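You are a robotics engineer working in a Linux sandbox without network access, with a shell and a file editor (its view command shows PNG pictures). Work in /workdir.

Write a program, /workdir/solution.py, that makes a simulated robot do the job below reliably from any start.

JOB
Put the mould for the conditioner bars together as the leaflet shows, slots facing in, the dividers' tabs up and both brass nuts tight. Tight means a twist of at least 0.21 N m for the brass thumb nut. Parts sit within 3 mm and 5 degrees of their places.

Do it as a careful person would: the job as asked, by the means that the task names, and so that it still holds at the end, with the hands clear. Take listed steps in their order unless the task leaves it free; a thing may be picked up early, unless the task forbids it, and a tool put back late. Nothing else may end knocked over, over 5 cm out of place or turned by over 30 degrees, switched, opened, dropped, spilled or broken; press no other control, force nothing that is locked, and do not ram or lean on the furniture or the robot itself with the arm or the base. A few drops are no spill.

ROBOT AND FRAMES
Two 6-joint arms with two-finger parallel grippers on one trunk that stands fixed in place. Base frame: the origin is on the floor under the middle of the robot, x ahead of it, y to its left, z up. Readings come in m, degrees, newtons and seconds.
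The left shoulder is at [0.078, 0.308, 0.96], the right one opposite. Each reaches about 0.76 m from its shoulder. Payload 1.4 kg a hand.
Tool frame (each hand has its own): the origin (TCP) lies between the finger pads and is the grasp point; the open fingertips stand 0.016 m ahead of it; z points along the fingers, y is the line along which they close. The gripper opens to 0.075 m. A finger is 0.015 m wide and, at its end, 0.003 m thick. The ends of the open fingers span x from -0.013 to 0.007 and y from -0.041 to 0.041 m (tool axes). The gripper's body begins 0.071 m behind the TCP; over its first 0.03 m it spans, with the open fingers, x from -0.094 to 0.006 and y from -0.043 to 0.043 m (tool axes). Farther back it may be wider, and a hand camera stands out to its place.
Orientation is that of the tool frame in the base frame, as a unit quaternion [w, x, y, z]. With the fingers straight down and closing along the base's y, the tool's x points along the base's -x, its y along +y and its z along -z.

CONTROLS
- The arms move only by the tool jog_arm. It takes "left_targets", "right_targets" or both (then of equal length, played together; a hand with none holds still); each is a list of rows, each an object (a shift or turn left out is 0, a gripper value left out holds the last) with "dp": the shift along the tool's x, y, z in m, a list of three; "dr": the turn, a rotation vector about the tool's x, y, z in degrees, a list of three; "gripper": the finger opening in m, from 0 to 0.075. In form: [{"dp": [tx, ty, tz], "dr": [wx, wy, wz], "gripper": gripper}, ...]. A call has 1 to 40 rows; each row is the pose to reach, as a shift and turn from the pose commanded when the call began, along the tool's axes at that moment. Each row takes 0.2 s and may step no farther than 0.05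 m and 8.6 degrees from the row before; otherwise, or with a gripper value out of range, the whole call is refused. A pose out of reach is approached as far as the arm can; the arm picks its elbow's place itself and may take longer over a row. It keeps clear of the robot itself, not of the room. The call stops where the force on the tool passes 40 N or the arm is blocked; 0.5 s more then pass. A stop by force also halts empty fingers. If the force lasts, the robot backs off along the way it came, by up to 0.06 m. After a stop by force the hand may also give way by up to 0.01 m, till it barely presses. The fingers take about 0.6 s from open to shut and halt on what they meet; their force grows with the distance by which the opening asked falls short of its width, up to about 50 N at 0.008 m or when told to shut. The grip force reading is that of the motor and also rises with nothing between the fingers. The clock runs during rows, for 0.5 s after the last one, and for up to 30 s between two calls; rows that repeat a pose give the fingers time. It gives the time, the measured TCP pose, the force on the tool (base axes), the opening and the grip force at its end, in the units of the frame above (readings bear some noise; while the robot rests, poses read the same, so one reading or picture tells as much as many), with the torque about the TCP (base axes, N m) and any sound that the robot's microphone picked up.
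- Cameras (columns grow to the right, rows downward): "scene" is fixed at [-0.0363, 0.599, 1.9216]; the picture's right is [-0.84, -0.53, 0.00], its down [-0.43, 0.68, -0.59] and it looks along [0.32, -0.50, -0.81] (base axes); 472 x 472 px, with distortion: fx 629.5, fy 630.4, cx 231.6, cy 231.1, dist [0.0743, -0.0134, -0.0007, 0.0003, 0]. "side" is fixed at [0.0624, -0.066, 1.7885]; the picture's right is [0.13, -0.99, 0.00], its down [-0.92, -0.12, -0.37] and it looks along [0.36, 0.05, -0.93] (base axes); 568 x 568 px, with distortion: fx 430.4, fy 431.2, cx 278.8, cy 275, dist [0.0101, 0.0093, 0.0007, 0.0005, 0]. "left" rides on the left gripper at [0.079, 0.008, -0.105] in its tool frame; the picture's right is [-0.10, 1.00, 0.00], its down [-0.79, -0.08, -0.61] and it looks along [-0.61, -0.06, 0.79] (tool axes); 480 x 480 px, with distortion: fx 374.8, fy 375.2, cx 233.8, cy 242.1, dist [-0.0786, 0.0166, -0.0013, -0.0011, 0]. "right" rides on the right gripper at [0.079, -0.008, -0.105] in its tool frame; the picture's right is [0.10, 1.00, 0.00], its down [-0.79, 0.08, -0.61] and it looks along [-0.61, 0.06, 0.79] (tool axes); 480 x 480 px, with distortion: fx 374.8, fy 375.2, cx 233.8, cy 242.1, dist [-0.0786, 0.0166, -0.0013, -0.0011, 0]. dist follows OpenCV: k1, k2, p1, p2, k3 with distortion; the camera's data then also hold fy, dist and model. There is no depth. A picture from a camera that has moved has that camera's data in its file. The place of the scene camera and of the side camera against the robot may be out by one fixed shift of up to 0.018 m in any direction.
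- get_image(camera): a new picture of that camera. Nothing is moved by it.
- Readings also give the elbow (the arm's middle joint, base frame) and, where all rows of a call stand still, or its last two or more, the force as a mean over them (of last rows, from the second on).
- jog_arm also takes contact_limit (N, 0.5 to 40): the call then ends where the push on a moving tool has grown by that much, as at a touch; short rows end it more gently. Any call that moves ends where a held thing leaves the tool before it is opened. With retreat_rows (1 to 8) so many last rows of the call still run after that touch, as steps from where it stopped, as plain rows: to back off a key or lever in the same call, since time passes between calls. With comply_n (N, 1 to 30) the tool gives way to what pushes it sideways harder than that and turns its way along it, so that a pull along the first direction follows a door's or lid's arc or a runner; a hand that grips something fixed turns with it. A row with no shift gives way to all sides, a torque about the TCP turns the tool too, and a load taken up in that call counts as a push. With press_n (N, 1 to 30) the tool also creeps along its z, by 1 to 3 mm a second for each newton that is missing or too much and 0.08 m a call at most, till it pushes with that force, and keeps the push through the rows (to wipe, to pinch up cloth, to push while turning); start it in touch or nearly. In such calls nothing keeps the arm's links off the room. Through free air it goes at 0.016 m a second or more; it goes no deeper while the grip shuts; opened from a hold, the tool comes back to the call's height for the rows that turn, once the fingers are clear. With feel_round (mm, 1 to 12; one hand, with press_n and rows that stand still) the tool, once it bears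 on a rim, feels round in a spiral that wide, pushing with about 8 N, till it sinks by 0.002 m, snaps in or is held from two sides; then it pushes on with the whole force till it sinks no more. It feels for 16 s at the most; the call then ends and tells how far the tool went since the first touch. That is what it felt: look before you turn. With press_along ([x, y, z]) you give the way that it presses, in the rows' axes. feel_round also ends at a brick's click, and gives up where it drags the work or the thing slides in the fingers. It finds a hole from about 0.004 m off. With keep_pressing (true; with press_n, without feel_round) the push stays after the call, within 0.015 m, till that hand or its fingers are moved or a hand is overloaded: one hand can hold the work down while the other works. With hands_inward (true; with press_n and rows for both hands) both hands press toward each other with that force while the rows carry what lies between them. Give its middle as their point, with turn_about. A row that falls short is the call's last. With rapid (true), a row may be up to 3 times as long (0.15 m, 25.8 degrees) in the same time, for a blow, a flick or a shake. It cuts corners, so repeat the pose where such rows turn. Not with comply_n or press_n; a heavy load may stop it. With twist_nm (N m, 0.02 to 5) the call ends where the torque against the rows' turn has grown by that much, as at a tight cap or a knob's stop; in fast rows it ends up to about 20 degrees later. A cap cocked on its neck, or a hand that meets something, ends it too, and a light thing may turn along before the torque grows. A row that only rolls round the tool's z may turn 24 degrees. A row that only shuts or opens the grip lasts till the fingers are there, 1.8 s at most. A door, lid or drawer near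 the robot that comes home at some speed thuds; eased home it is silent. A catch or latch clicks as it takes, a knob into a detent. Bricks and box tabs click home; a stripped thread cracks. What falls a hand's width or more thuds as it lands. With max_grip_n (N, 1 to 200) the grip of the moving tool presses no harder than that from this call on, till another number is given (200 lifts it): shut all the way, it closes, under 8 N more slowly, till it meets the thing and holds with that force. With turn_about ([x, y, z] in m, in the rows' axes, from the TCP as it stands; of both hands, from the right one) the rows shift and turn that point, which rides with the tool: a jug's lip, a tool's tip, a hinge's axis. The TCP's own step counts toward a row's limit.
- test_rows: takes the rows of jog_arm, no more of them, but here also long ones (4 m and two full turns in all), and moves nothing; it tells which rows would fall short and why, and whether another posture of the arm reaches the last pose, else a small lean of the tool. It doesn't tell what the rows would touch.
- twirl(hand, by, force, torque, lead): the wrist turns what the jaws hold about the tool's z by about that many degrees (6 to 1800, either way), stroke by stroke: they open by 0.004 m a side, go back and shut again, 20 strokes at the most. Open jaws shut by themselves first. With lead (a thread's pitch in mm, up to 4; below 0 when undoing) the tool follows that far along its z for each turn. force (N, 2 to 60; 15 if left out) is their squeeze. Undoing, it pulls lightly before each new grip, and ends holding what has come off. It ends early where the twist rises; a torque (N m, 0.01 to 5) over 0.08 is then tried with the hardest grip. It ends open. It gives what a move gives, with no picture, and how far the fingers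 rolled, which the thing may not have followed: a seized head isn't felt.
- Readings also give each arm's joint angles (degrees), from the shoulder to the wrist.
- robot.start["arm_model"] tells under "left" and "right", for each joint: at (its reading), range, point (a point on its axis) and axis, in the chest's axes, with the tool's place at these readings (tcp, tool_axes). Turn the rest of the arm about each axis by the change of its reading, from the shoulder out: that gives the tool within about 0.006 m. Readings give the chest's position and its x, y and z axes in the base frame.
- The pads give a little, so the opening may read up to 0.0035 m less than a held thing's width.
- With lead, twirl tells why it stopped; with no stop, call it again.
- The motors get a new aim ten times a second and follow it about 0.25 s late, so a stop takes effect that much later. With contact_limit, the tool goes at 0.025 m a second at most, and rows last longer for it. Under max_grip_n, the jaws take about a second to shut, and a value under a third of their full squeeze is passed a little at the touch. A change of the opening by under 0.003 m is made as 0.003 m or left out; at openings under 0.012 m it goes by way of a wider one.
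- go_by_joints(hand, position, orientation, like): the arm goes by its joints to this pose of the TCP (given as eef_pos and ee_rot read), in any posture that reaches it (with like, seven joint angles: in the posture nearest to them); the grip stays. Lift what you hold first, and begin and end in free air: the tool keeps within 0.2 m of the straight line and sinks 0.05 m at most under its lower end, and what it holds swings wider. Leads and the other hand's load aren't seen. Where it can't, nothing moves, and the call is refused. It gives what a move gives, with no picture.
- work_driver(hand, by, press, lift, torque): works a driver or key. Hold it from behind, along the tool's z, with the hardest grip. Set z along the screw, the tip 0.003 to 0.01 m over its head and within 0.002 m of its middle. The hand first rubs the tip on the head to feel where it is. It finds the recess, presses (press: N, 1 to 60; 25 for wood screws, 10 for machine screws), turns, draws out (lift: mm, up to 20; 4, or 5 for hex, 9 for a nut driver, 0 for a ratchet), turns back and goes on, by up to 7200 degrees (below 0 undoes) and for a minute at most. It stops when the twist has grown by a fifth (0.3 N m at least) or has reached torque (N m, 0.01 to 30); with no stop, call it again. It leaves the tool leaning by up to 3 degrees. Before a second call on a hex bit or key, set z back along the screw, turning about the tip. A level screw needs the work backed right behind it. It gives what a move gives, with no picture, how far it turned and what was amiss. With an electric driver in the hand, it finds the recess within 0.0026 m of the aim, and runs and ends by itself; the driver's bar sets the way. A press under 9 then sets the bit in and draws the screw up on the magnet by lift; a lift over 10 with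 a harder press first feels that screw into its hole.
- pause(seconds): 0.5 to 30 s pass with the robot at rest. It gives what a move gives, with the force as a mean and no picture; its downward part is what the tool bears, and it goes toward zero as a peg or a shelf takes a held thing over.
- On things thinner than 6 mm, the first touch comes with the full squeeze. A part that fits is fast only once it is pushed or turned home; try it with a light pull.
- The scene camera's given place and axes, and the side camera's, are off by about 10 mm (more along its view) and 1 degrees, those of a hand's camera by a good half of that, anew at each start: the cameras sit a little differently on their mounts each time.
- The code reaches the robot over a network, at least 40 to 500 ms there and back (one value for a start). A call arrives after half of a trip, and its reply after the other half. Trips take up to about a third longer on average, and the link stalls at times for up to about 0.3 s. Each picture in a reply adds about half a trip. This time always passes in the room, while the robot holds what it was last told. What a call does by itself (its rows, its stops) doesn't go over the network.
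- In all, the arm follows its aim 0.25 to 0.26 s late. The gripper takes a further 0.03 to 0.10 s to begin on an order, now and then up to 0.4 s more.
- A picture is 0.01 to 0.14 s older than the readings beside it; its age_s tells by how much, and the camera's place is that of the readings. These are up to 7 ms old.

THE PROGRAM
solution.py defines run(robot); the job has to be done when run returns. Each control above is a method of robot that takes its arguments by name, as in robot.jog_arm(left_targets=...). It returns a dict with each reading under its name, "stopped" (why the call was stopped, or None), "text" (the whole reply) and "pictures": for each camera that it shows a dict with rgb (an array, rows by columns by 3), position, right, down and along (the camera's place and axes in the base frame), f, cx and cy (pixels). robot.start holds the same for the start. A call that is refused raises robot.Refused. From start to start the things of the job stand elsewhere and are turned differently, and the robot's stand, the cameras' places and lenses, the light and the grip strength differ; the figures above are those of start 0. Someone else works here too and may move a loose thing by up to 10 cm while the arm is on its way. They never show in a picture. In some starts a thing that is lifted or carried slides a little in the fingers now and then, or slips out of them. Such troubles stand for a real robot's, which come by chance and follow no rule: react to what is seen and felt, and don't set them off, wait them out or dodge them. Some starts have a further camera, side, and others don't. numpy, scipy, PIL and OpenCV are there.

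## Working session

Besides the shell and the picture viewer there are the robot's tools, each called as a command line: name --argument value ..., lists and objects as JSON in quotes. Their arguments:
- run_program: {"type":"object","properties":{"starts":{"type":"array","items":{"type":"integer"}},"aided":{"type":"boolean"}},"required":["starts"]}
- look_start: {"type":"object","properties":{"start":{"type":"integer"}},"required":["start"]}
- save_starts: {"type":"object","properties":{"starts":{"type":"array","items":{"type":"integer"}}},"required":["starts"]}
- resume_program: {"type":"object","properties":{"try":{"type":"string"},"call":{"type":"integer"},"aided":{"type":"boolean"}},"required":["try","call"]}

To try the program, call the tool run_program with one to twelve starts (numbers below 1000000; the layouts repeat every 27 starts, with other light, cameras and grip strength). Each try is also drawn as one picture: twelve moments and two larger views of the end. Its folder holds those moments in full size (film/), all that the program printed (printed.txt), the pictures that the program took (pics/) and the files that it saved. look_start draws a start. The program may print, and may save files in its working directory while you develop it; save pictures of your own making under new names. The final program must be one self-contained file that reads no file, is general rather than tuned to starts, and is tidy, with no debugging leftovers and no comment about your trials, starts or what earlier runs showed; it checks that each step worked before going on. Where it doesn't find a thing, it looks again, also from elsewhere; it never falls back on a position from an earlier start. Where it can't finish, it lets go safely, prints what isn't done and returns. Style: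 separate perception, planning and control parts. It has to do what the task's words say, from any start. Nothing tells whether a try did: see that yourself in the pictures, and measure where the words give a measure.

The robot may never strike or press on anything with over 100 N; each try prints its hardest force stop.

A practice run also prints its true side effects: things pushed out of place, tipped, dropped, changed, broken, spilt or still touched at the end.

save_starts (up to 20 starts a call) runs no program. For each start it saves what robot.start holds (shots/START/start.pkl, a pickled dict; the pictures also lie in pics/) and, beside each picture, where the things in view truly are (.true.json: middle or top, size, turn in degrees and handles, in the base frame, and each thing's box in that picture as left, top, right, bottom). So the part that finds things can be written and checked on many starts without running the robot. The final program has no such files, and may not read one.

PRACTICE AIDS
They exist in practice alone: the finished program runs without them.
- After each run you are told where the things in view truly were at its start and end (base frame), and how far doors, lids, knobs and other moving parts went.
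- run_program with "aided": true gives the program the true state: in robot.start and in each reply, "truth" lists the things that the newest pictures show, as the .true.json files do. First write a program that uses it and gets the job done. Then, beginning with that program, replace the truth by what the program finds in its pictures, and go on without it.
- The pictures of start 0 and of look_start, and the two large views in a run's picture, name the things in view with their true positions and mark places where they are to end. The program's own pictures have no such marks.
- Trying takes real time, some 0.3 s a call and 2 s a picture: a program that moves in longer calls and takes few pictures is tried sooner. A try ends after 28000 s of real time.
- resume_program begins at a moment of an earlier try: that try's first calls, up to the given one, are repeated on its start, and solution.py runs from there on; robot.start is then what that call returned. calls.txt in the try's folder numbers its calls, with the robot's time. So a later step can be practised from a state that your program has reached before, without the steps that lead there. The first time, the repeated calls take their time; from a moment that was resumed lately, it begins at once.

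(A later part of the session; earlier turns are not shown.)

```bash
cd /workdir && cat src/j_skills.py
```

```text
# ======================================================================================
# Control: what the hands do with the parts
# ======================================================================================

GRIP_FORCE, HARDEST = 25, 200
HOVER = 7 * MM
TIGHT = 0.30        # N m, with a margin over the 0.21 asked for

# What a part may miss as it enters: shifts (mm) and turns (degrees) along its own axes.
FITS = {SIDE: ((1.2, 0.9, 50), (2, 0.8, 0.4)), WALL: ((1.0, 0.7, 50), (2, 2, 1)),
        DIVIDER: ((1.0, 0.7, 50), (2, 2, 1)), BAR: ((0.6, 0.6, 50), (2, 2, 1.5)),
        NUT: ((0.6, 0.6, 50), (1.5, 1.5, 90))}


def tolerance(frame, shift, turn):
    """Weights for a twist in the room, from what may be missed along a frame's axes."""
    return np.diag(np.diag(spread(shift, turn)) ** -0.5) @ both(frame).T


def in_fingers(frame, grasp):
    """A part's pose in the tool frame once the fingers have centred it and turned it square."""
    contact = carry(frame, grasp.contact[None])[0]
    closing = frame[:3, :3] @ grasp.tool[:3, 1]
    axis = np.cross(closing, Y)
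    swing = rot(unit(axis) * np.arctan2(length(axis), closing[1]))
    return pose(contact * (1, 0, 1), swing) @ shifted(frame, -contact)


class Handling:
    """Taking parts, putting them down, handing them over and dragging the base."""

    def __init__(self, cell):
        self.cell, self.estimate = cell, cell.estimate

    def approach(self, arm, hold, distance=APPROACH):
        self.cell.travel(arm, arm.kinematics.solve(backed_off(hold.tool, distance)), grip=hold.opening)

    def grip(self, arm, body, hold, doubt, force=GRIP_FORCE):
        """Brings a hand that has approached a part to it by sight, and shuts it.

        Gives the part's pose in the tool frame.
        """
        planned = self.estimate.where(body)

        def aim():
            frame = self.estimate.where(body) @ inverse(planned) @ hold.frame
            return replace(hold, frame=squared_up(body.shape, frame, hold.frame[:3, 1]))

        play = (hold.opening - hold.grasp.width) / 2 / MM
        for distance in (APPROACH, 0.018)[:1 if play > 6 else 2]:
            if distance < APPROACH:
                arm.glide(backed_off(aim().tool, distance))
            if not self.cell.sight(arm.picture(), body, doubt):
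                raise Lost(body)
            if not close_to(hold.tool, aim().tool, 10, 12):
                raise Trouble(f"the {body.shape.name} has moved")
            arm.settle_at(backed_off(aim().tool, distance),
                          tolerance(hold.tool, (3, min(2, play / 4), 8), (3, 4, 3)), tries=3)
        try:
            return self.close_in(arm, body, aim(), force)
        except Trouble:
            arm.back_off(grip=hold.opening)
            raise

    def close_in(self, arm, body, hold, force):
        """Puts the fingers round a part and shuts them; round a flat one they rest on its support."""
        fingertips = carry(hold.tool, hand_points(arm.state.eye, hold.opening, coarse=True))
        flat = (body.parent is None and fingertips[:, 2].min()
                < carry(self.estimate.where(body), body.shape.corners)[:, 2].min() + 3 * MM)
        if flat:
            arm.glide(shifted(hold.tool, -2 * MM * Z), 0.008, free=False, force=-2 * Z, ease=False)
        else:
            arm.glide(hold.tool, free=False)
            arm.settle_at(hold.tool, tolerance(hold.tool, (2, 1.5, 2), (3, 4, 2)), tries=3)
        frame = inverse(arm.tool) @ hold.frame
        if hold.lean:
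            arm.grip = 0.0
            arm.glide(tipping(hold.frame, hold.grasp, hold.lean), 0.006, free=False, max_grip_n=6)
        arm.set_grip(0.0, max_grip_n=force)
        if not max(hold.grasp.width - 4 * MM, 1.2 * MM) < arm.state.opening < hold.grasp.width + 0.8 * MM:
            raise Lost(body, "wasn't gripped squarely")
        return in_fingers(frame, hold.grasp)

    def take_over(self, arm, body, hold, frame):
        """Notes that a hand now carries a part."""
        self.estimate.assume(body, arm.hand, frame, spread((2, 0.7, 2), (1.5, 3, 1.5)))
        arm.load, arm.grasp = body, hold.grasp

    def check_hand(self, arm, picture=None):
        """Finds how a part lies in the fingers."""
        if not self.cell.sight(picture or arm.picture(), arm.load, SLIDE):
            raise Trouble(f"the {arm.load.shape.name} can't be made out in the fingers")

    def pick(self, body, hold):
        """Takes a part and lifts it clear of what it stood in."""
        arm = self.cell.use(hold.hand)
        height = 0.01 + ENTRY[body.shape] if body.parent is self.cell.base else 0
        self.approach(arm, hold)
        frame = self.grip(arm, body, hold, NUDGE)
        if body.in_holder:
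            self.estimate.add_body(HOLDER, self.estimate.where(body), spread(1, 1))
            body.in_holder = False
        self.take_over(arm, body, hold, frame)
        arm.lift(max(height, 0.03))
        self.check_hand(arm)

    def bring(self, arm, hold, height):
        """Carries a part to a height over its place, and checks that it hasn't slid on the way."""
        planned = arm.load.frame
        self.cell.travel(self.cell.use(arm.hand), arm.kinematics.solve(shifted(hold.tool, height * Z)))
        picture = arm.picture()
        self.check_hand(arm, picture)
        if not close_to(planned, squared_up(arm.load.shape, arm.load.frame, planned[:3, 1]), 5, 7):
            raise Trouble(f"the {arm.load.shape.name} has slid in the fingers")
        return picture

    def release(self, arm, opening, parent=None):
        body, arm.load = arm.load, None
        arm.relax()
        self.estimate.reparent(body, parent)
        arm.back_off(grip=opening)

    def put_down(self, arm, hold, by_sight=True):
        """Sets a part down on the table or a board."""
        body = arm.load
        if by_sight:
            self.bring(arm, hold, 0.02)
        else:
            self.cell.travel(self.cell.use(arm.hand), arm.kinematics.solve(shifted(hold.tool, 0.03 * Z)))
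        frame = squared_up(body.shape, hold.frame, (arm.tool @ body.frame)[:3, 1])
        tool = frame @ inverse(body.frame)
        arm.settle_at(shifted(tool, 0.012 * Z), tolerance(pose(), (4, 4, 6), (2, 2, 5)), tries=2)
        arm.glide(shifted(tool, -2 * MM * Z), 0.006, free=False, force=-1.5 * Z)
        self.release(arm, hold.opening)
        self.estimate.assume(body, None, shifted(frame, (self.estimate.where(body) - frame)[:3, 3] * (1, 1, 0)),
                             spread((2, 2, 0.7), (1, 1, 3)))
        if not self.cell.sight(arm.picture(), body, NUDGE):
            raise Lost(body, "didn't stay where it was put")

    def hand_over(self, giver, give, take):
        """Passes a part to the other hand in the air."""
        body, taker = giver.load, self.cell.arms[take.hand]
        self.bring(giver, give, 0)
        giver.settle_at(give.frame @ inverse(body.frame), tolerance(pose(), 5, 2))
        take = replace(take, frame=self.estimate.where(body))
        self.approach(taker, take, STANDOFF)
        try:
            taker.glide(backed_off(take.tool), 0.02)
            frame = self.grip(taker, body, take, SLIDE / 4)
        except Trouble as trouble:
            taker.back_off(STANDOFF - APPROACH)
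            raise Trouble(str(trouble)) from trouble
        giver.load = None
        self.take_over(taker, body, take, frame)
        giver.back_off(STANDOFF, grip=give.opening)
        self.cell.park(giver)
        self.check_hand(taker)

    def push(self, body, hold, tools):
        """Pushes a part along the table with the fingertips, till the way ends or it sticks."""
        arm, planned = self.cell.use(hold.hand), self.estimate.where(body)
        self.approach(arm, hold)
        if not self.cell.sight(arm.picture(), body, NUDGE):
            raise Lost(body)
        if not close_to(planned, squared_up(body.shape, self.estimate.where(body), planned[:3, 1]), 10, 12):
            raise Trouble(f"the {body.shape.name} has moved")
        tools = shifted(tools, (self.estimate.where(body) - planned)[:3, 3])
        ahead = hold.frame[:3, 0]
        arm.glide(tools[0], free=False)
        arm.settle_at(tools[0], tolerance(hold.frame, (3, 3, 1.2), 3), tries=3)
        for step in range(1, len(tools), 3):
            way = tools[step:step + 3]
            arm.follow(arm.kinematics.solve(way), 0.006, free=False, force=1.5 * ahead, ease=False)
            if (way[-1] - arm.tool)[:3, 3] @ ahead > 12 * MM:
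                break
        self.estimate.assume(body, None, shifted(planned, (arm.tool - tools[0])[:3, 3]), NUDGE)
        arm.glide(shifted(arm.tool, 4 * MM * Z - 8 * MM * ahead), free=False)
        arm.back_off()
        self.cell.lose(body)

    def drag(self, hold, stud, shift):
        """Drags the base by a stud, pulling harder till the hand has come far enough."""
        base, arm = self.cell.base, self.cell.use(hold.hand)
        self.approach(arm, hold)
        self.grip(arm, base, hold, CREEP, HARDEST)
        start, place = arm.tool, place_of(self.estimate.where(base))
        shift = np.r_[shift, 0]
        force = 5 * unit(shift)
        self.cell.lose(base)
        for _ in range(4):
            arm.glide(shifted(start, shift), 0.01, free=False, force=force, ease=False)
            moved = (arm.tool - start)[:3, 3] * (1, 1, 0)
            if (shift - moved) @ unit(shift) < 8 * MM:
                break
            force = force + unit(shift) + 120 * (shift - moved)
            force *= min(1, 20 / length(force))
        arm.relax()
        arm.back_off(grip=hold.opening)
        for _ in range(10):
            place = pulled(place, stud, moved[:2] / 10)
        lever = lever_matrix(np.r_[-stud_offsets(place, stud), 0])
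        self.estimate.assume(base, None, on_table(place),
                             lever @ spread((5, 5, 0.3), (0.05, 0.05, 8)) @ lever.T)


class Insertion:
    """Lowers a held part into a seat, which is given in the base's frame."""

    def __init__(self, handling, arm, hold):
        self.handling, self.cell, self.estimate = handling, handling.cell, handling.estimate
        self.arm, self.body, self.hold = arm, arm.load, hold
        self.seat = inverse(self.estimate.where(self.cell.base)) @ hold.frame
        self.entry = ENTRY[self.body.shape]
        along = hold.frame[:3, 0]
        inward = along * np.sign(along @ (arm.kinematics.origin - hold.frame[:3, 3]))
        self.aside = 1.5 * MM * inward * (self.body.shape is SIDE)

    def place(self, height):
        """The part's pose in the room at a height over its seat."""
        seat = true_seat(self.body.shape, self.seat, self.cell.seated(SIDE))
        return shifted(self.estimate.where(self.cell.base) @ seat, height * Z)

    def tool_at(self, height):
        return self.place(height) @ inverse(self.body.frame)

    def miss(self):
        """The twist from the seat to the part."""
        return twist_between(self.place(0), self.estimate.where(self.body))

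    def on_arc(self, joints, height):
        """These joint angles with the shoulder turned till the part is at a height over its seat.

        That one joint moves it down without the jerks of the others.
        """
        joints = joints.copy()
        for _ in range(3):
            tool, axes, points = self.arm.kinematics.chain(joints)
            foot = (tool @ self.body.frame)[:3, 3]
            rate = np.cross(axes[SHOULDER], foot - points[SHOULDER])[2]
            joints[SHOULDER] += (self.place(height)[2, 3] - foot[2]) / rate
        return joints

    def landing(self):
        """The joints with which the part would enter from here, and by what it would miss."""
        joints = self.on_arc(self.arm.joints, self.entry)
        part = self.arm.kinematics.tool(joints) @ self.body.frame
        return joints, twist_between(part, shifted(self.place(self.entry), self.aside)), part[:3, 3]

    def look(self, picture):
        if not self.cell.sight_mould(picture):
            raise Lost(self.cell.base)

    def line_up(self):
        """Hovers so that the part will drop into what guides it."""
        arm = self.arm
        joints = arm.kinematics.solve(shifted(self.tool_at(self.entry), self.aside))
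        if arm.kinematics.room(joints) < -1 * DEG:
            raise Trouble("a place is out of reach")
        arm.follow(self.on_arc(joints, self.entry + HOVER)[None])
        for _ in range(2):
            picture = arm.picture()
            self.look(picture)
            self.cell.sight(picture, self.body, SLIDE / 10)
            arm.settle(self.landing, tolerance(self.place(0), *FITS[self.body.shape]))

    def press(self, height, force, aside=0 * Z):
        """Pushes the part toward a height over its seat; gives how far above that it stays."""
        self.arm.glide(shifted(self.tool_at(height - 2 * MM), aside), free=False, force=force)
        return self.miss()[2] - height

    def sink(self, height, slack, pushes, wiggle):
        """Goes down to a height, with harder pushes, and sideways ones, while it stays above it."""
        sideways = [(0, 3, -2), (0, -3, -2), (3, 0, -2), (-3, 0, -2), (0, 0, -pushes[-1])]
        for force in [(0, 0, -push) for push in pushes] + sideways * wiggle:
            if self.press(height, self.place(0)[:3, :3] @ force) < slack:
                break
        return self.miss()[2] < height + max(slack, 3 * MM)

    def slide_in(self):
        """Lowers a side with its near end on the base's rail, and slides it till that end drops."""
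        outward = -unit(self.aside)
        if self.press(0, -1.5 * Z, self.aside) > 1.2 * MM:
            for push in (2.5, 4.5, 6.5, -4.5, -6.5, 6.5):
                if self.press(0, push * outward - 1.5 * Z, np.sign(push) * MM * outward) < 2.5 * MM:
                    break
        return self.sink(0, 1.2 * MM, [3.5, 6], False)

    def descend(self, floor, wiggle):
        """Tells whether the part goes down to a height over its seat."""
        inside = max(self.entry - 7 * MM, floor - 3 * MM)
        self.arm.follow(self.on_arc(self.arm.joints, inside)[None], pace=0.005, free=False)
        if self.body.shape is SIDE:
            return self.slide_in()
        if self.miss()[2] > inside + 4 * MM and not self.sink(inside, 4 * MM, [1.5], wiggle):
            return False
        return self.sink(floor, 1.2 * MM, [1.5, 3.5, 6], wiggle)

    def push_home(self, floor=0.0, check=lambda: True):
        """Lines the part up and lowers it; while that fails it draws it out and tries again."""
        for attempt in range(3):
            self.look(self.handling.bring(self.arm, self.hold, self.entry + 0.022))
            self.line_up()
            if self.descend(floor, wiggle=attempt > 0) and check():
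                return
            self.arm.glide(shifted(self.arm.tool, (self.entry + 0.02 - self.miss()[2]) * Z), free=False)
        raise Trouble(f"the {self.body.shape.name} won't go into its place")

    def let_go(self, floor=0.0):
        """Opens the hand and looks whether the part sits in its seat; if not, it counts as loose."""
        cell, estimate, body = self.cell, self.estimate, self.body

        def in_place():
            frame = squared_up(body.shape, body.frame, seat[:3, 1])
            return length(carry(frame - seat, body.shape.corners)).max() < 4.5 * MM

        self.handling.release(self.arm, self.hold.opening, cell.base)
        seat = inverse(estimate.where(cell.base)) @ self.place(floor)
        estimate.assume(body, cell.base, seat, spread((0.8, 0.8, 2.5), (1, 1, 0.7)))
        for picture in itertools.chain([self.arm.picture()], cell.look_round(cell.centre(body), 2)):
            cell.sight_mould(picture)
            if cell.sight(picture, body, spread((0.5, 0.5, 1.5), 0.7)) and in_place():
                break
        else:
            if in_place():
                raise Lost(body, "isn't to be seen in its place")
            raise Trouble(f"the {body.shape.name} doesn't sit in its place")
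        body.seat = self.seat
        if body.shape is SIDE:
            seat = pose(np.r_[body.frame[:2, 3], seat[2, 3]], turns(2, heading(body.frame)))
        estimate.assume(body, cell.base, seat, spread((0.7, 0.4, 0.1), (0.7, 0.05, 0.2)))

    def seat_part(self):
        self.push_home()
        self.let_go()

    def start_nut(self):
        """Sets a nut on its stud and turns it till it holds against a light pull."""
        arm, nut = self.arm, self.body

        def takes_thread():
            axis = self.estimate.where(nut)
            tools = axis @ pose(rotation=turns(2, -STROKE_STEP * np.arange(count))) @ inverse(nut.frame)
            arm.follow(arm.kinematics.solve(tools), 0.025, free=False, force=-2.5 * Z)
            before = arm.tool
            arm.glide(shifted(before, 6 * MM * Z), free=False, force=1.5 * Z, ease=False)
            return arm.tool[2, 3] - before[2, 3] < 4 * MM

        tools = stroke(arm.kinematics, self.place(THREAD_START), inverse(nut.frame), 0.025)[2:-1]
        count = len(tools)
        if count < 5:
            raise Trouble("the nut can't be turned from here")
        self.hold = replace(self.hold, frame=shifted(tools[0] @ nut.frame, -THREAD_START * Z))
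        self.seat = inverse(self.estimate.where(self.cell.base)) @ self.hold.frame
        self.push_home(THREAD_START, takes_thread)
        self.let_go(THREAD_START)


class Screwing:
    """Runs a nut down its stud, stroke by stroke, till the wrist meets the torque."""

    OPENING = 0.046

    def __init__(self, cell, nut):
        self.cell, self.estimate, self.nut = cell, cell.estimate, nut
        hand, self.tool = max(itertools.product(HANDS, ON_NUT),
                              key=lambda way: min(len(self.sweep(*way)) * STROKE_STEP, 210 * DEG))
        self.arm = cell.use(hand)

    @property
    def height(self):
        return self.nut.frame[2, 3] - self.nut.seat[2, 3]

    def sweep(self, hand, tool):
        axis = shifted(self.estimate.where(self.cell.base) @ self.nut.seat, max(self.height, 0) * Z)
        return stroke(self.cell.arms[hand].kinematics, axis, tool)

    def stroke(self):
        tools = self.sweep(self.arm.hand, self.tool)
        if len(tools) < 5:
            raise Trouble("a stud is out of reach")
        return tools

    def look(self):
        """Checks where the mould is, and how far down the nut has come."""
        picture = self.arm.picture()
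        mould = self.cell.sight_mould(picture)
        nut = self.cell.sight(picture, self.nut, spread((0.1, 0.1, 1), 0.1))
        if not (mould or nut):
            raise Lost(self.cell.base)
        return nut

    def swing_back(self):
        """Opens the fingers and takes them to the start of a stroke; gives that stroke."""
        arm, tools = self.arm, self.stroke()
        path = arm.kinematics.solve(tools)
        arm.follow(path[abs(path - arm.joints)[:, ROLL].argmin()::-1], 0.04, wait=1, grip=self.OPENING)
        if arm.settle_at(tools[0], tolerance(tools[0], (2, 2, 2.5), (3, 3, 20)), tries=5) > 2:
            raise Trouble("the fingers don't get round the nut")
        return path

    def turn(self, path):
        """Shuts the fingers and makes a stroke, in shorter steps as the nut nears and meets its bar.

        Gives the highest twist; the stroke ends once that is enough, or the fingers slip.
        """
        arm, done, twists = self.arm, 1, []
        while done < len(path) and max(twists, default=0) < TIGHT and len(self.resisted(twists)) < 8:
            count = 2 if self.resisted(twists) else 10 if self.height < 3 * MM else len(path)
            step = path[done:done + count]
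            arm.follow(step, 0.04, free=False, wait=1, force=-1.5 * Z, ease=False,
                       grip=None if twists else 0.0, max_grip_n=HARDEST)
            if arm.state.opening < 0.024:
                raise Lost(self.nut)
            done += count
            sunk = len(step) * STROKE_STEP / (2 * np.pi) * THREAD_PITCH
            self.nut.frame = shifted(self.nut.frame, -min(sunk, self.height) * Z)
            twists.append(arm.twist())
        return max(twists)

    @staticmethod
    def resisted(twists):
        return [twist for twist in twists if twist > 0.4 * TIGHT]

    def tighten(self):
        """Turns the nut till it has met the torque in two grips, and is seen down on its bar."""
        arm, nut = self.arm, self.nut
        above = arm.kinematics.solve(shifted(self.stroke(), 0.025 * Z))
        entry = arm.kinematics.room(above).clip(max=5 * DEG).argmax()
        self.cell.travel(arm, above[entry], grip=self.OPENING)
        if not self.look():
            raise Lost(nut)
        arm.glide(self.stroke()[:entry + 1][-1], free=False)
        twists, most = [], 2 * 2 * np.pi * THREAD_START / THREAD_PITCH / (len(self.stroke()) * STROKE_STEP)
        while len(twists) < 2 or min(twists[-2:]) < 0.8 * TIGHT:
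            if len(twists) > most or len(self.resisted(twists)) > 6:
                arm.back_off(grip=self.OPENING)
                raise Trouble("the nut doesn't come tight")
            path = self.swing_back()
            if len(twists) % 4 == 3:
                self.look()
            twists.append(self.turn(path))
        arm.relax()
        arm.back_off(grip=self.OPENING)
        self.estimate.loosen(nut, spread((0, 0, 3), 0))
        if not self.look() or self.height > 2.5 * MM:
            raise Trouble("the nut isn't seen down on its bar")
        nut.tight = True
```

```bash
cd /workdir && cat src/k_job.py; cat t48.py; cat ck.py; cat exp/harness.py
```

```text
# ======================================================================================
# Control: the job
# ======================================================================================

class Job:
    """Works through the leaflet. After a trouble, a step goes on from how things then stand."""

    def __init__(self, robot):
        self.cell = Cell(robot)
        self.estimate, self.handling = self.cell.estimate, Handling(self.cell)
        self.failures = Counter()   # of taking a part with a hand and a grasp
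        self.site, self.pulls = None, 0     # where the base was left to be worked on
        self.fumbles = 0            # moves in a row that failed with the part in the hand

    def run(self):
        try:
            self.persist(self.cell.survey, 4)
            for shape, seats in SEATS.items():
                self.persist(partial(self.fit_parts, shape), 10 + 2 * len(seats))
        except Trouble as trouble:
            print(f"Giving up: {trouble}.")
        for step in (self.let_go, self.park):
            try:
                self.persist(step, 3)
            except Trouble as trouble:
                print(f"Not cleared away: {trouble}.")
        self.report()

    def persist(self, step, attempts):
        """Calls a step till it ends without trouble."""
        for attempt in range(attempts):
            try:
                for arm in self.cell.arms.values() if attempt else []:
                    self.cell.come_clear(arm)
                return step()
            except Trouble as trouble:
                if isinstance(trouble, Lost):
                    self.cell.lose(trouble.body)
                if attempt == attempts - 1:
                    raise
                print(f"Trying again: {trouble}.")

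    def site_base(self):
        """Drags the base to where the arms can reach all of its seats, unless they can already."""
        cell, arms = self.cell, self.estimate.arms
        parts = [(shape, self.estimate.where(body), cell.obstacles(body))
                 for shape in SEATS for body in cell.loose(shape)]
        site = Site(arms, parts, cell.obstacles(cell.base), cell.table)
        for _ in range(4):
            cell.find_base()
            plans = itertools.islice(site.plans(self.estimate.where(cell.base), self.pulls), 30)
            if not any(map(self.pull_base, plans)):
                break
        cell.find_base()
        self.site = self.estimate.where(cell.base)

    def pull_base(self, plan):
        """Makes a plan's pulls as far as they can be made; tells whether there was one."""
        cell = self.cell
        for count, (stud, goal) in enumerate(plan):
            cell.find_base()
            hold = hold_for_pull(self.estimate.arms, cell.obstacles(), cell.obstacles(cell.base),
                                 self.estimate.where(cell.base), stud, goal)
            if hold is None:
                return count > 0
            self.pulls += 1
            self.handling.drag(hold, stud, goal - hold.frame[:2, 3])
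        return True

    def fit_parts(self, shape):
        """Puts all parts of a shape in their places, one move at a time."""
        cell = self.cell
        for _ in range(16 * len(SEATS[shape])):
            cell.find_base()
            slack = [nut for nut in cell.seated(NUT) if not nut.tight]
            if self.carrier():
                self.leave(self.carrier())
            elif slack:
                Screwing(cell, slack[0]).tighten()
            elif not len(cell.free_seats(shape)):
                return
            elif shape in cell.last_seen or not cell.loose(shape):
                cell.search(shape)
                if not cell.loose(shape):
                    raise Trouble(f"a {shape.name} wasn't found")
            elif self.site is None or not close_to(self.site, self.estimate.where(cell.base), 25, 12):
                self.site_base()
            else:
                self.take(shape)
        raise Trouble(f"the {shape.name} gets no nearer to its place")

    def carrier(self):
        return next((arm for arm in self.cell.arms.values() if arm.load), None)

    def route(self, shape, without=None, held=None):
        seats = self.estimate.where(self.cell.base) @ self.cell.free_seats(shape)
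        return Route(self.estimate.arms, self.cell.obstacles(without), shape, seats, held)

    def take(self, shape):
        """Picks up the part of a shape that is easiest to bring to a free seat."""
        cell = self.cell
        bodies = [body for body in cell.loose(shape) if body.parent is cell.base][:1] or cell.loose(shape)
        route = self.route(shape, bodies[0] if len(bodies) == 1 else None)
        for regrasps in (False, True):
            if regrasps:
                route.add_regrasps(cell.table)
            cost, hold, body = min((route.best_take(self.estimate.where(body), cell.obstacles(body),
                                                    self.failures) + (body,) for body in bodies),
                                   key=lambda option: option[0])
            if cost < REGRASP_COST + 4:
                break
        if np.isinf(cost):
            return self.shift_part(route, bodies)
        self.failures[hold.hand, hold.grasp] += 1
        self.fumbles = 0
        self.handling.pick(body, hold)
        self.failures[hold.hand, hold.grasp] -= 1

    def shift_part(self, route, bodies):
        """Pushes one of some parts to where it can be taken."""
        for body in bodies:
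            obstacles = self.cell.obstacles(body)
            push = plan_push(self.estimate.arms, obstacles, self.cell.table, body.shape, self.estimate.where(body),
                             lambda frame: route.best_take(frame, obstacles, self.failures)[0])
            if push and body.parent is None:
                return self.handling.push(body, *push[2:])
        raise Lost(bodies[0], "can't be taken where it is")

    def held_route(self, arm):
        """The route for the part in a hand, and its state there."""
        held = replace(arm.grasp, tool=inverse(arm.load.frame), cost=0.0, swings=False, leeway=1.0)
        route = self.route(arm.load.shape, held=held)
        return route, route.held_state(arm.hand)

    def leave(self, arm):
        """Takes the part in a hand to its seat or, where this grasp won't do, on to another grasp."""
        route, state = self.held_route(arm)
        if self.fumbles > 2:
            route.options[0, state] = np.inf
        if np.isinf(route.remaining[state]):
            route.add_regrasps(self.cell.table)
        self.fumbles += 1
        if np.isinf(route.remaining[state]) or self.fumbles > 5:
            self.let_go()
            raise Trouble("a part had to be put down")
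        move, hold = route.best_move(state)
        if move == "rest":
            self.handling.put_down(arm, hold)
        elif move == "pass":
            self.handling.hand_over(arm, *hold)
        elif arm.load.shape is NUT:
            Insertion(self.handling, arm, hold).start_nut()
        else:
            Insertion(self.handling, arm, hold).seat_part()
        self.fumbles = 0

    def let_go(self):
        """Sets down what a hand still holds, in any way that it can rest."""
        arm = self.carrier()
        if arm is None:
            return
        body, obstacles = arm.load, self.cell.obstacles()
        held = replace(arm.grasp, tool=inverse(body.frame), leeway=1.0)
        rotations = [rotation for group in RESTS[body.shape] for rotation in group]
        holds = Holds(self.estimate.arms, obstacles,
                      free_rests(body.shape, rotations, obstacles, self.cell.table), [held], TAKING[:1])
        state = HANDS.index(arm.hand)
        if not np.isfinite(holds.costs[:, state]).any():
            raise Trouble(f"there is no place to put the {body.shape.name} down")
        self.handling.put_down(arm, holds.hold(holds.costs[:, state].argmin(), state), by_sight=False)

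    def park(self):
        for arm in self.cell.arms.values():
            self.cell.park(arm)

    def report(self):
        undone = [f"{len(self.cell.free_seats(shape))} x {shape.name} not in place"
                  for shape in SEATS if len(self.cell.free_seats(shape))]
        undone += ["a nut not tight" for nut in self.cell.seated(NUT) if not nut.tight]
        print("Not done: " + ", ".join(undone) + "." if undone else "The mould is assembled.")


def run(robot):
    Job(robot).run()
from ck import *
import re
rng=np.random.default_rng(0)
def cases(name):
    for s in (1,3,12,17,19,9,14,7):
        held=False;k=0
        for l in open(f'runs/021_start{s}/log.txt'):
            if 'grip 0.0 ->' in l: held=True;k=0
            if 'LET_GO' in l or 'PICK' in l or 'SEARCH' in l or 'HAND_OVER' in l or 'PUT_DOWN' in l: held=False
            if held and 'sight '+name in l:
                k+=1
                if k in(1,2,5): yield s,int(l[1:l.index(']')])
def run(sh):
  ims=[]
  for s,n in cases(sh.name):
    im,pic,placed=ov(f'021_start{s}',n,1,False)
    i=min((i for i,p in enumerate(placed) if p[0] is sh),key=lambda i:length(placed[i][1][:3,3]));F=placed[i][1];others=placed[:i]+placed[i+1:]
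    T=placed[0][1];C=both(T)@(SLIDE+spread((2,.7,2),(1.5,3,1.5)))@both(T).T;out=[]
    contact=carry(F,np.array([[0,0,.05]]))[0];L=lever_matrix(F[:3,3]-contact);C=L@C@L.T
    for k in range(5):
        P=twisted(F,np.linalg.cholesky(C)@rng.standard_normal(6)*(k>0));f=fit_shape(pic,sh,P,C,others,3)
        if f and convincing(f): out.append(carry(inverse(F)@f.frame,np.array([[0,0,0]]))[0][[0,2]].tolist()+[rotvec(inverse(F)@f.frame)[1]/DEG*MM])
    o=np.array(out)/MM
    print(s,n,len(o),np.median(o,0).round(1),np.ptp(o,axis=0).round(1),end=' | ')
run(DIVIDER if sys.argv[1]=='d' else WALL)
from lib import *
exec(open('/workdir/exp/harness.py').read())
class R: 
    n=0;truth=None
_ROBOT[0]=R();_LOG[0]=sys.stdout
SH={s.name:s for s in (BASE,SIDE,WALL,DIVIDER,BAR,NUT,HOLDER,PALM)}
def ov(run,n,scale=1.5,draw=True):
    shot,placed=_U(open(f'/workdir/runs/{run}/ov/{n:03d}.pkl','rb')).load()
    pic=Picture(shot,'left',None,None,0,None,np.median(np.vstack([white_samples(shot['rgb']),[(.04,-.1)]]),0));placed=[(FINGERS[i] if s=='finger' else SH[s],f) for s,i,f in placed]
    im=(255*(pic.rgb[...,::-1]/255)**.75).astype('u1');im=cv2.resize(im,None,fx=scale,fy=scale,interpolation=cv2.INTER_CUBIC)
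    for i,(s,f) in enumerate(placed):
        if length(f[:3,3])>.45 or not draw: continue
        for u in trace(pic,s,f,placed[:i]+placed[i+1:],most=400).pixels: cv2.circle(im,tuple(np.rint(((u+.5)*scale-.5)*16).astype(int)),11,(0,255,0),-1,cv2.LINE_AA,4)
    cv2.putText(im,str(n),(5,20),0,.7,(0,255,255),2)
    return im,pic,placed
def ovs(run,ns,cols=3,scale=1.,file='/workdir/v/a.png',draw=True):
    ims=[ov(run,n,scale,draw)[0] for n in ns];ims+=[0*ims[0]]*(-len(ims)%cols)
    cv2.imwrite(file,np.vstack([np.hstack(ims[i:i+cols]) for i in range(0,len(ims),cols)]))
if __name__=='__main__':
    ns=list(map(int,sys.argv[2:]));ovs(sys.argv[1],ns,min(len(ns),2 if len(ns) in(2,4) else 3),{1:2,2:1.4,4:1.2}.get(len(ns),1))
import pickle,time as _time,io as _io,os as _os,functools as _ft,traceback as _tb
np.set_printoptions(precision=2,suppress=True,linewidth=200)
_LOG=[None];_ROBOT=[None]
def log(*a):
    print('[%d]'%_ROBOT[0].n,*a,file=_LOG[0],flush=True)
class Logged:
    def __init__(s,r,n=0): s.r=r;s.start=r.start;s.Refused=r.Refused;s.n=n;s.t=_time.time();s.spent=0;s.truth=r.start.get('truth');s.time=0
    def __getattr__(s,name):
        def f(**k):
            t=_time.time();o=getattr(s.r,name)(**k);s.spent+=_time.time()-t;s.n+=1;s.time=o.get('time_s',s.time)
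            if o.get('truth'): s.truth=o['truth']
            if name!='get_image':
                extra=[l for l in o['text'].split('\n') if not l.startswith(('time_s','left','right','chest'))]
                if o.get('stopped') or 'out of reach' in o['text'] or name in('twirl','work_driver'): log('   REPLY',name,k if name!='jog_arm' else '',' | '.join(l for l in o['text'].split('\n') if not l.startswith(('chest','left_el','right_el',{'left':'right','right':'left'}[k.get('hand') or ('left' if 'left_targets' in k else 'right')]))))
                elif extra[1:] or extra and 'stops so far' not in extra[0]: log('   REPLY',name,extra)
            return o
        return f
class _P(pickle.Pickler):
    def __init__(s,f):
        super().__init__(f);s.ids={id(v):k for k,v in globals().items() if isinstance(v,Shape) or (isinstance(v,type) and v.__module__==Shape.__module__)}
        s.ids.update({id(g):'g%s %d'%(s.ids[id(sh)],i) for sh,gs in GRASPS.items() for i,g in enumerate(gs)})
    def persistent_id(s,o):
        if isinstance(o,Logged): return 'robot'
        return s.ids.get(id(o))
class _U(pickle.Unpickler):
    def persistent_load(s,k):
        if k=='robot': return _ROBOT[0]
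        if k[0]=='g' and ' ' in k: return GRASPS[globals()[k[1:].split()[0]]][int(k.split()[1])]
        return globals()[k]
def checkpoint(state,what=''):
    with open('ck%d.pkl'%_ROBOT[0].n,'wb') as f:_P(f).dump(state)
    log('CHECKPOINT',what)
def restore_checkpoint(path):
    _ROBOT[0].n=int(path.split('ck')[-1].split('.')[0]);return _U(open(path,'rb')).load()
_NAMES={'mould base':BASE,'slotted side':SIDE,'end wall':WALL,'pink divider':DIVIDER,'clamp bar':BAR,'brass thumb nut':NUT}
def truth_error(E,b):
    T=_ROBOT[0].truth
    if not T: return ''
    T=T['things'] if isinstance(T,dict) else T
    F=E.where(b);c=carry(F,b.shape.centre[None])[0];ts=[t for t in T if _NAMES.get(t['name']) is b.shape]
    if not ts: return ''
    t=min(ts,key=lambda t:length(c-t['centre']))
    return 'est-true %s yaw %.1f tilt %.0f/%d'%(((c-t['centre'])/MM).round(1),wrap(heading(F)-(t['yaw']+(90 if b.shape in(WALL,DIVIDER,BAR) else 0))*DEG,np.pi)/DEG,np.arccos(F[2,2].clip(-1,1))/DEG,t['tilt'])
def tw(t): return '%s %s'%((t[:3]/MM).round(1),(t[3:]/DEG).round(1))
def fs(f): return 'None' if f is None else 'n%3d e%.2f col%.2f con%.2f s%.1f'%(f.count,f.edges,f.colour,f.contrast,f.surprise)
def after(cls,name):
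    def deco(g):
        old=getattr(cls,name)
        def new(*a,**k):
            return g(old,*a,**k)
        setattr(cls,name,new)
    return deco
def overlay(E,pic,scale=2):
    im=(255*(pic.rgb[...,::-1]/255)**.75).astype('u1');im=cv2.resize(im,None,fx=scale,fy=scale,interpolation=cv2.INTER_CUBIC);placed=E.scenery(pic)
    for i,(s,f) in enumerate(placed):
        if length(f[:3,3])>.4: continue
        for u in trace(pic,s,f,placed[:i]+placed[i+1:],most=500).pixels: cv2.circle(im,tuple(np.rint(((u+.5)*scale-.5)*16).astype(int)),11,(0,255,0),-1,cv2.LINE_AA,4)
    return im
_PENDING=[]
def flush_overlay():
    while _PENDING:
        E,pic,n=_PENDING.pop();_os.makedirs('ov',exist_ok=True)
        with open('ov/%03d.pkl'%n,'wb') as f:_P(f).dump((dict(f=pic.focal[0],fy=pic.focal[1],cx=pic.centre[0],cy=pic.centre[1],dist=pic.distortion,rgb=pic.rgb.astype('u1')),[(s.name,FINGERS.index(s) if s in FINGERS else 0,f) for s,f in E.scenery(pic)]))
@after(Arm,'picture')
def _(old,arm):
    flush_overlay();p=old(arm);_PENDING.append((arm.estimate,p,_ROBOT[0].n));return p
@after(Arm,'send')
def _(old,arm,*a,**k):
    flush_overlay();return old(arm,*a,**k)
@after(Arm,'follow')
def _(old,arm,path,*a,**k):
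    q0=arm.joints;r=old(arm,path,*a,**k);h=arm.hand
    log('   follow',h[0],'d',((path[-1]-q0)/DEG).round(2),'miss',((arm.joints-path[-1])/DEG).round(2),tw(twist_between(arm.kinematics.tool(path[-1]),arm.tool)),'F',arm.reply[h+'_contact_force'],'w',arm.state.opening);return r
_RAW=[]
@after(Arm,'learn')
def _(old,arm,command,drive,moved):
    _RAW.append((arm.hand,command,drive,moved,arm.reading,arm.load and (arm.load.shape.name,arm.load.frame),arm.lead.copy(),_ROBOT[0].n));old(arm,command,drive,moved)
@after(Arm,'set_grip')
def _(old,arm,o,**k):
    t=arm.tool;old(arm,o,**k);log('  grip',o,'->',arm.state.opening,arm.reply[arm.hand+'_grip_force'],'moved',tw(twist_between(t,arm.tool)))
@after(Arm,'settle')
def _(old,arm,aim,w,*a,**k):
    m=aim()[1];r=old(arm,aim,w,*a,**k);log('  settle',tw(m),'->',tw(aim()[1]),'%.1f'%r);return r
@after(Cell,'sight')
def _(old,cell,pic,b,*a,**k):
    E=cell.estimate;f0=E.relative(pic,b)[0];fits=[];fit=E.fit
    E.fit=lambda *a,**k:(fits.append(fit(*a,**k)),fits[-1])[1]
    try:r=old(cell,pic,b,*a,**k)
    finally: del E.fit
    log('  sight',b.shape.name,r,' | '.join(map(fs,fits)),'shift',tw(both(E.camera(pic))@twist_between(f0,E.relative(pic,b)[0])),truth_error(E,b));return r
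def hs(h): return '%s c%s tilt %.0f lean %.0f open %.0f at %s'%(h.hand,(h.grasp.contact/MM).round(),np.arccos(-h.tool[2,2])/DEG,h.lean/DEG,h.opening/MM,(h.frame[:3,3]/MM).round())
def stock(cell):
    for b in cell.estimate.bodies:
        F=cell.estimate.where(b)
        if b.shape is not HOLDER: log('  STOCK',b.shape.name,(cell.centre(b)/MM).round(),'yaw %.0f tilt %.0f'%(heading(F)/DEG,np.arccos(F[2,2].clip(-1,1))/DEG),'seated' if b.seat is not None else '',truth_error(cell.estimate,b))
def traced(cls,name,say=lambda *a,**k:'',done=None):
    @after(cls,name)
    def _(old,*a,**k):
        log(name.upper(),'t=%.0f'%_ROBOT[0].time,say(*a,**k))
        try: r=old(*a,**k)
        except Trouble as t:
            if not hasattr(t,'told'): t.told=1;log('TROUBLE in',name,t)
            raise
        if done: done(r,*a,**k)
        return r
def _ck(job,*a): checkpoint(job,'');return ''
traced(Job,'take',_ck);traced(Job,'leave',_ck);traced(Job,'site_base',_ck,lambda r,job:(log('SITED',(place_of(job.cell.base.frame)/(MM,MM,DEG)).round()),checkpoint(job)))
traced(Cell,'survey',done=lambda r,c:stock(c));traced(Cell,'search',lambda c,s:s.name,lambda r,c,s:stock(c));traced(Cell,'come_clear',lambda c,a:a.hand);traced(Cell,'look_round',lambda c,p,n:(p/MM).round())
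traced(Handling,'pick',lambda s,b,h:b.shape.name+' '+hs(h));traced(Handling,'put_down',lambda s,a,h,**k:hs(h));traced(Handling,'hand_over',lambda s,a,g,t:hs(g)+' -> '+hs(t))
traced(Handling,'drag',lambda s,h,stud,d:'%s stud %d by %s from %s'%(hs(h),stud,(d/MM).round(),(place_of(s.cell.base.frame)/(MM,MM,DEG)).round()),lambda r,s,*a:log('DRAGGED',(place_of(s.cell.base.frame)/(MM,MM,DEG)).round()))
traced(Insertion,'push_home',lambda s,*a:s.body.shape.name+' '+hs(s.hold)+' seat %s'%(s.seat[:2,3]/MM).round());traced(Insertion,'descend',done=lambda r,s,*a,**k:log('DESCENDED',r,tw(s.miss())))
traced(Insertion,'let_go');traced(Handling,'push',lambda s,b,h,t:b.shape.name+' '+hs(h)+' by %s'%((t[-1]-t[0])[:3,3]/MM).round())
traced(Screwing,'tighten',lambda s:(_ck(_JOB[0]),s.arm.hand,len(s.sweep(s.arm.hand,s.tool))*4,round(np.arccos(-s.tool[2,2])/DEG)),lambda r,s:log('TIGHTENED z %.1f'%(s.height/MM)))
_JOB=[None]
@after(Job,'run')
def _(old,job): _JOB[0]=job;old(job);stock(job.cell);checkpoint(job,'end')
@after(Arm,'twist')
def _(old,arm):
    r=old(arm);log('  TWIST %.3f lag %.2f fr %.2f'%(r,arm.kinematics.sign*(arm.command-arm.reading)[5]/DEG,arm.lead[5,1]/DEG),arm.reply[arm.hand+'_moment'],'grip',arm.reply[arm.hand+'_grip_force'],arm.state.opening,'t=%.0f'%_ROBOT[0].time);return r
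class Enough(BaseException): pass
CAP=dict(time=2600,troubles=9,shape=None)
@after(Job,'fit_parts')
def _(old,job,shape):
    _JOB[0]=job;job.tries=getattr(job,'tries',Counter());job.tries[shape]+=1
    if shape is CAP['shape'] or sum(job.tries.values())-len(job.tries)>CAP['troubles']: raise Enough
    return old(job,shape)
@after(Job,'carrier')
def _(old,job):
    if _ROBOT[0].time>CAP['time']: raise Enough
    return old(job)
_print=print
def print(*a,file=None,**k):
    if file: _print(*a,file=file,**k)
    else:
        log('PRINT',*a)
        if not str(a[0]).startswith('Trying'): _print(*a)
def harness(main):
    def run(robot):
        _LOG[0]=open('log.txt','w');_ROBOT[0]=Logged(robot)
        try: main(_ROBOT[0])
        except Enough: print('CAPPED');stock(_JOB[0].cell);checkpoint(_JOB[0],'end')
        except Exception: log(_tb.format_exc());print(_tb.format_exc()[-400:])
        finally: flush_overlay();pickle.dump(_RAW,open('raw.pkl','wb'));r=_ROBOT[0];import resource;print('MB',resource.getrusage(0).ru_maxrss>>10,'calls',r.n,'sim %.0f real %.0f robot %.0f'%(r.time,_time.time()-r.t,r.spent))
    return run
def resumed(path,site=False):
    def main(robot):
        job=restore_checkpoint(path);Cell.survey=lambda c:None
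        if not hasattr(job,'site'): job.site,job.pulls=(None if site else job.cell.base.frame),0
        job.run()
    return main
```

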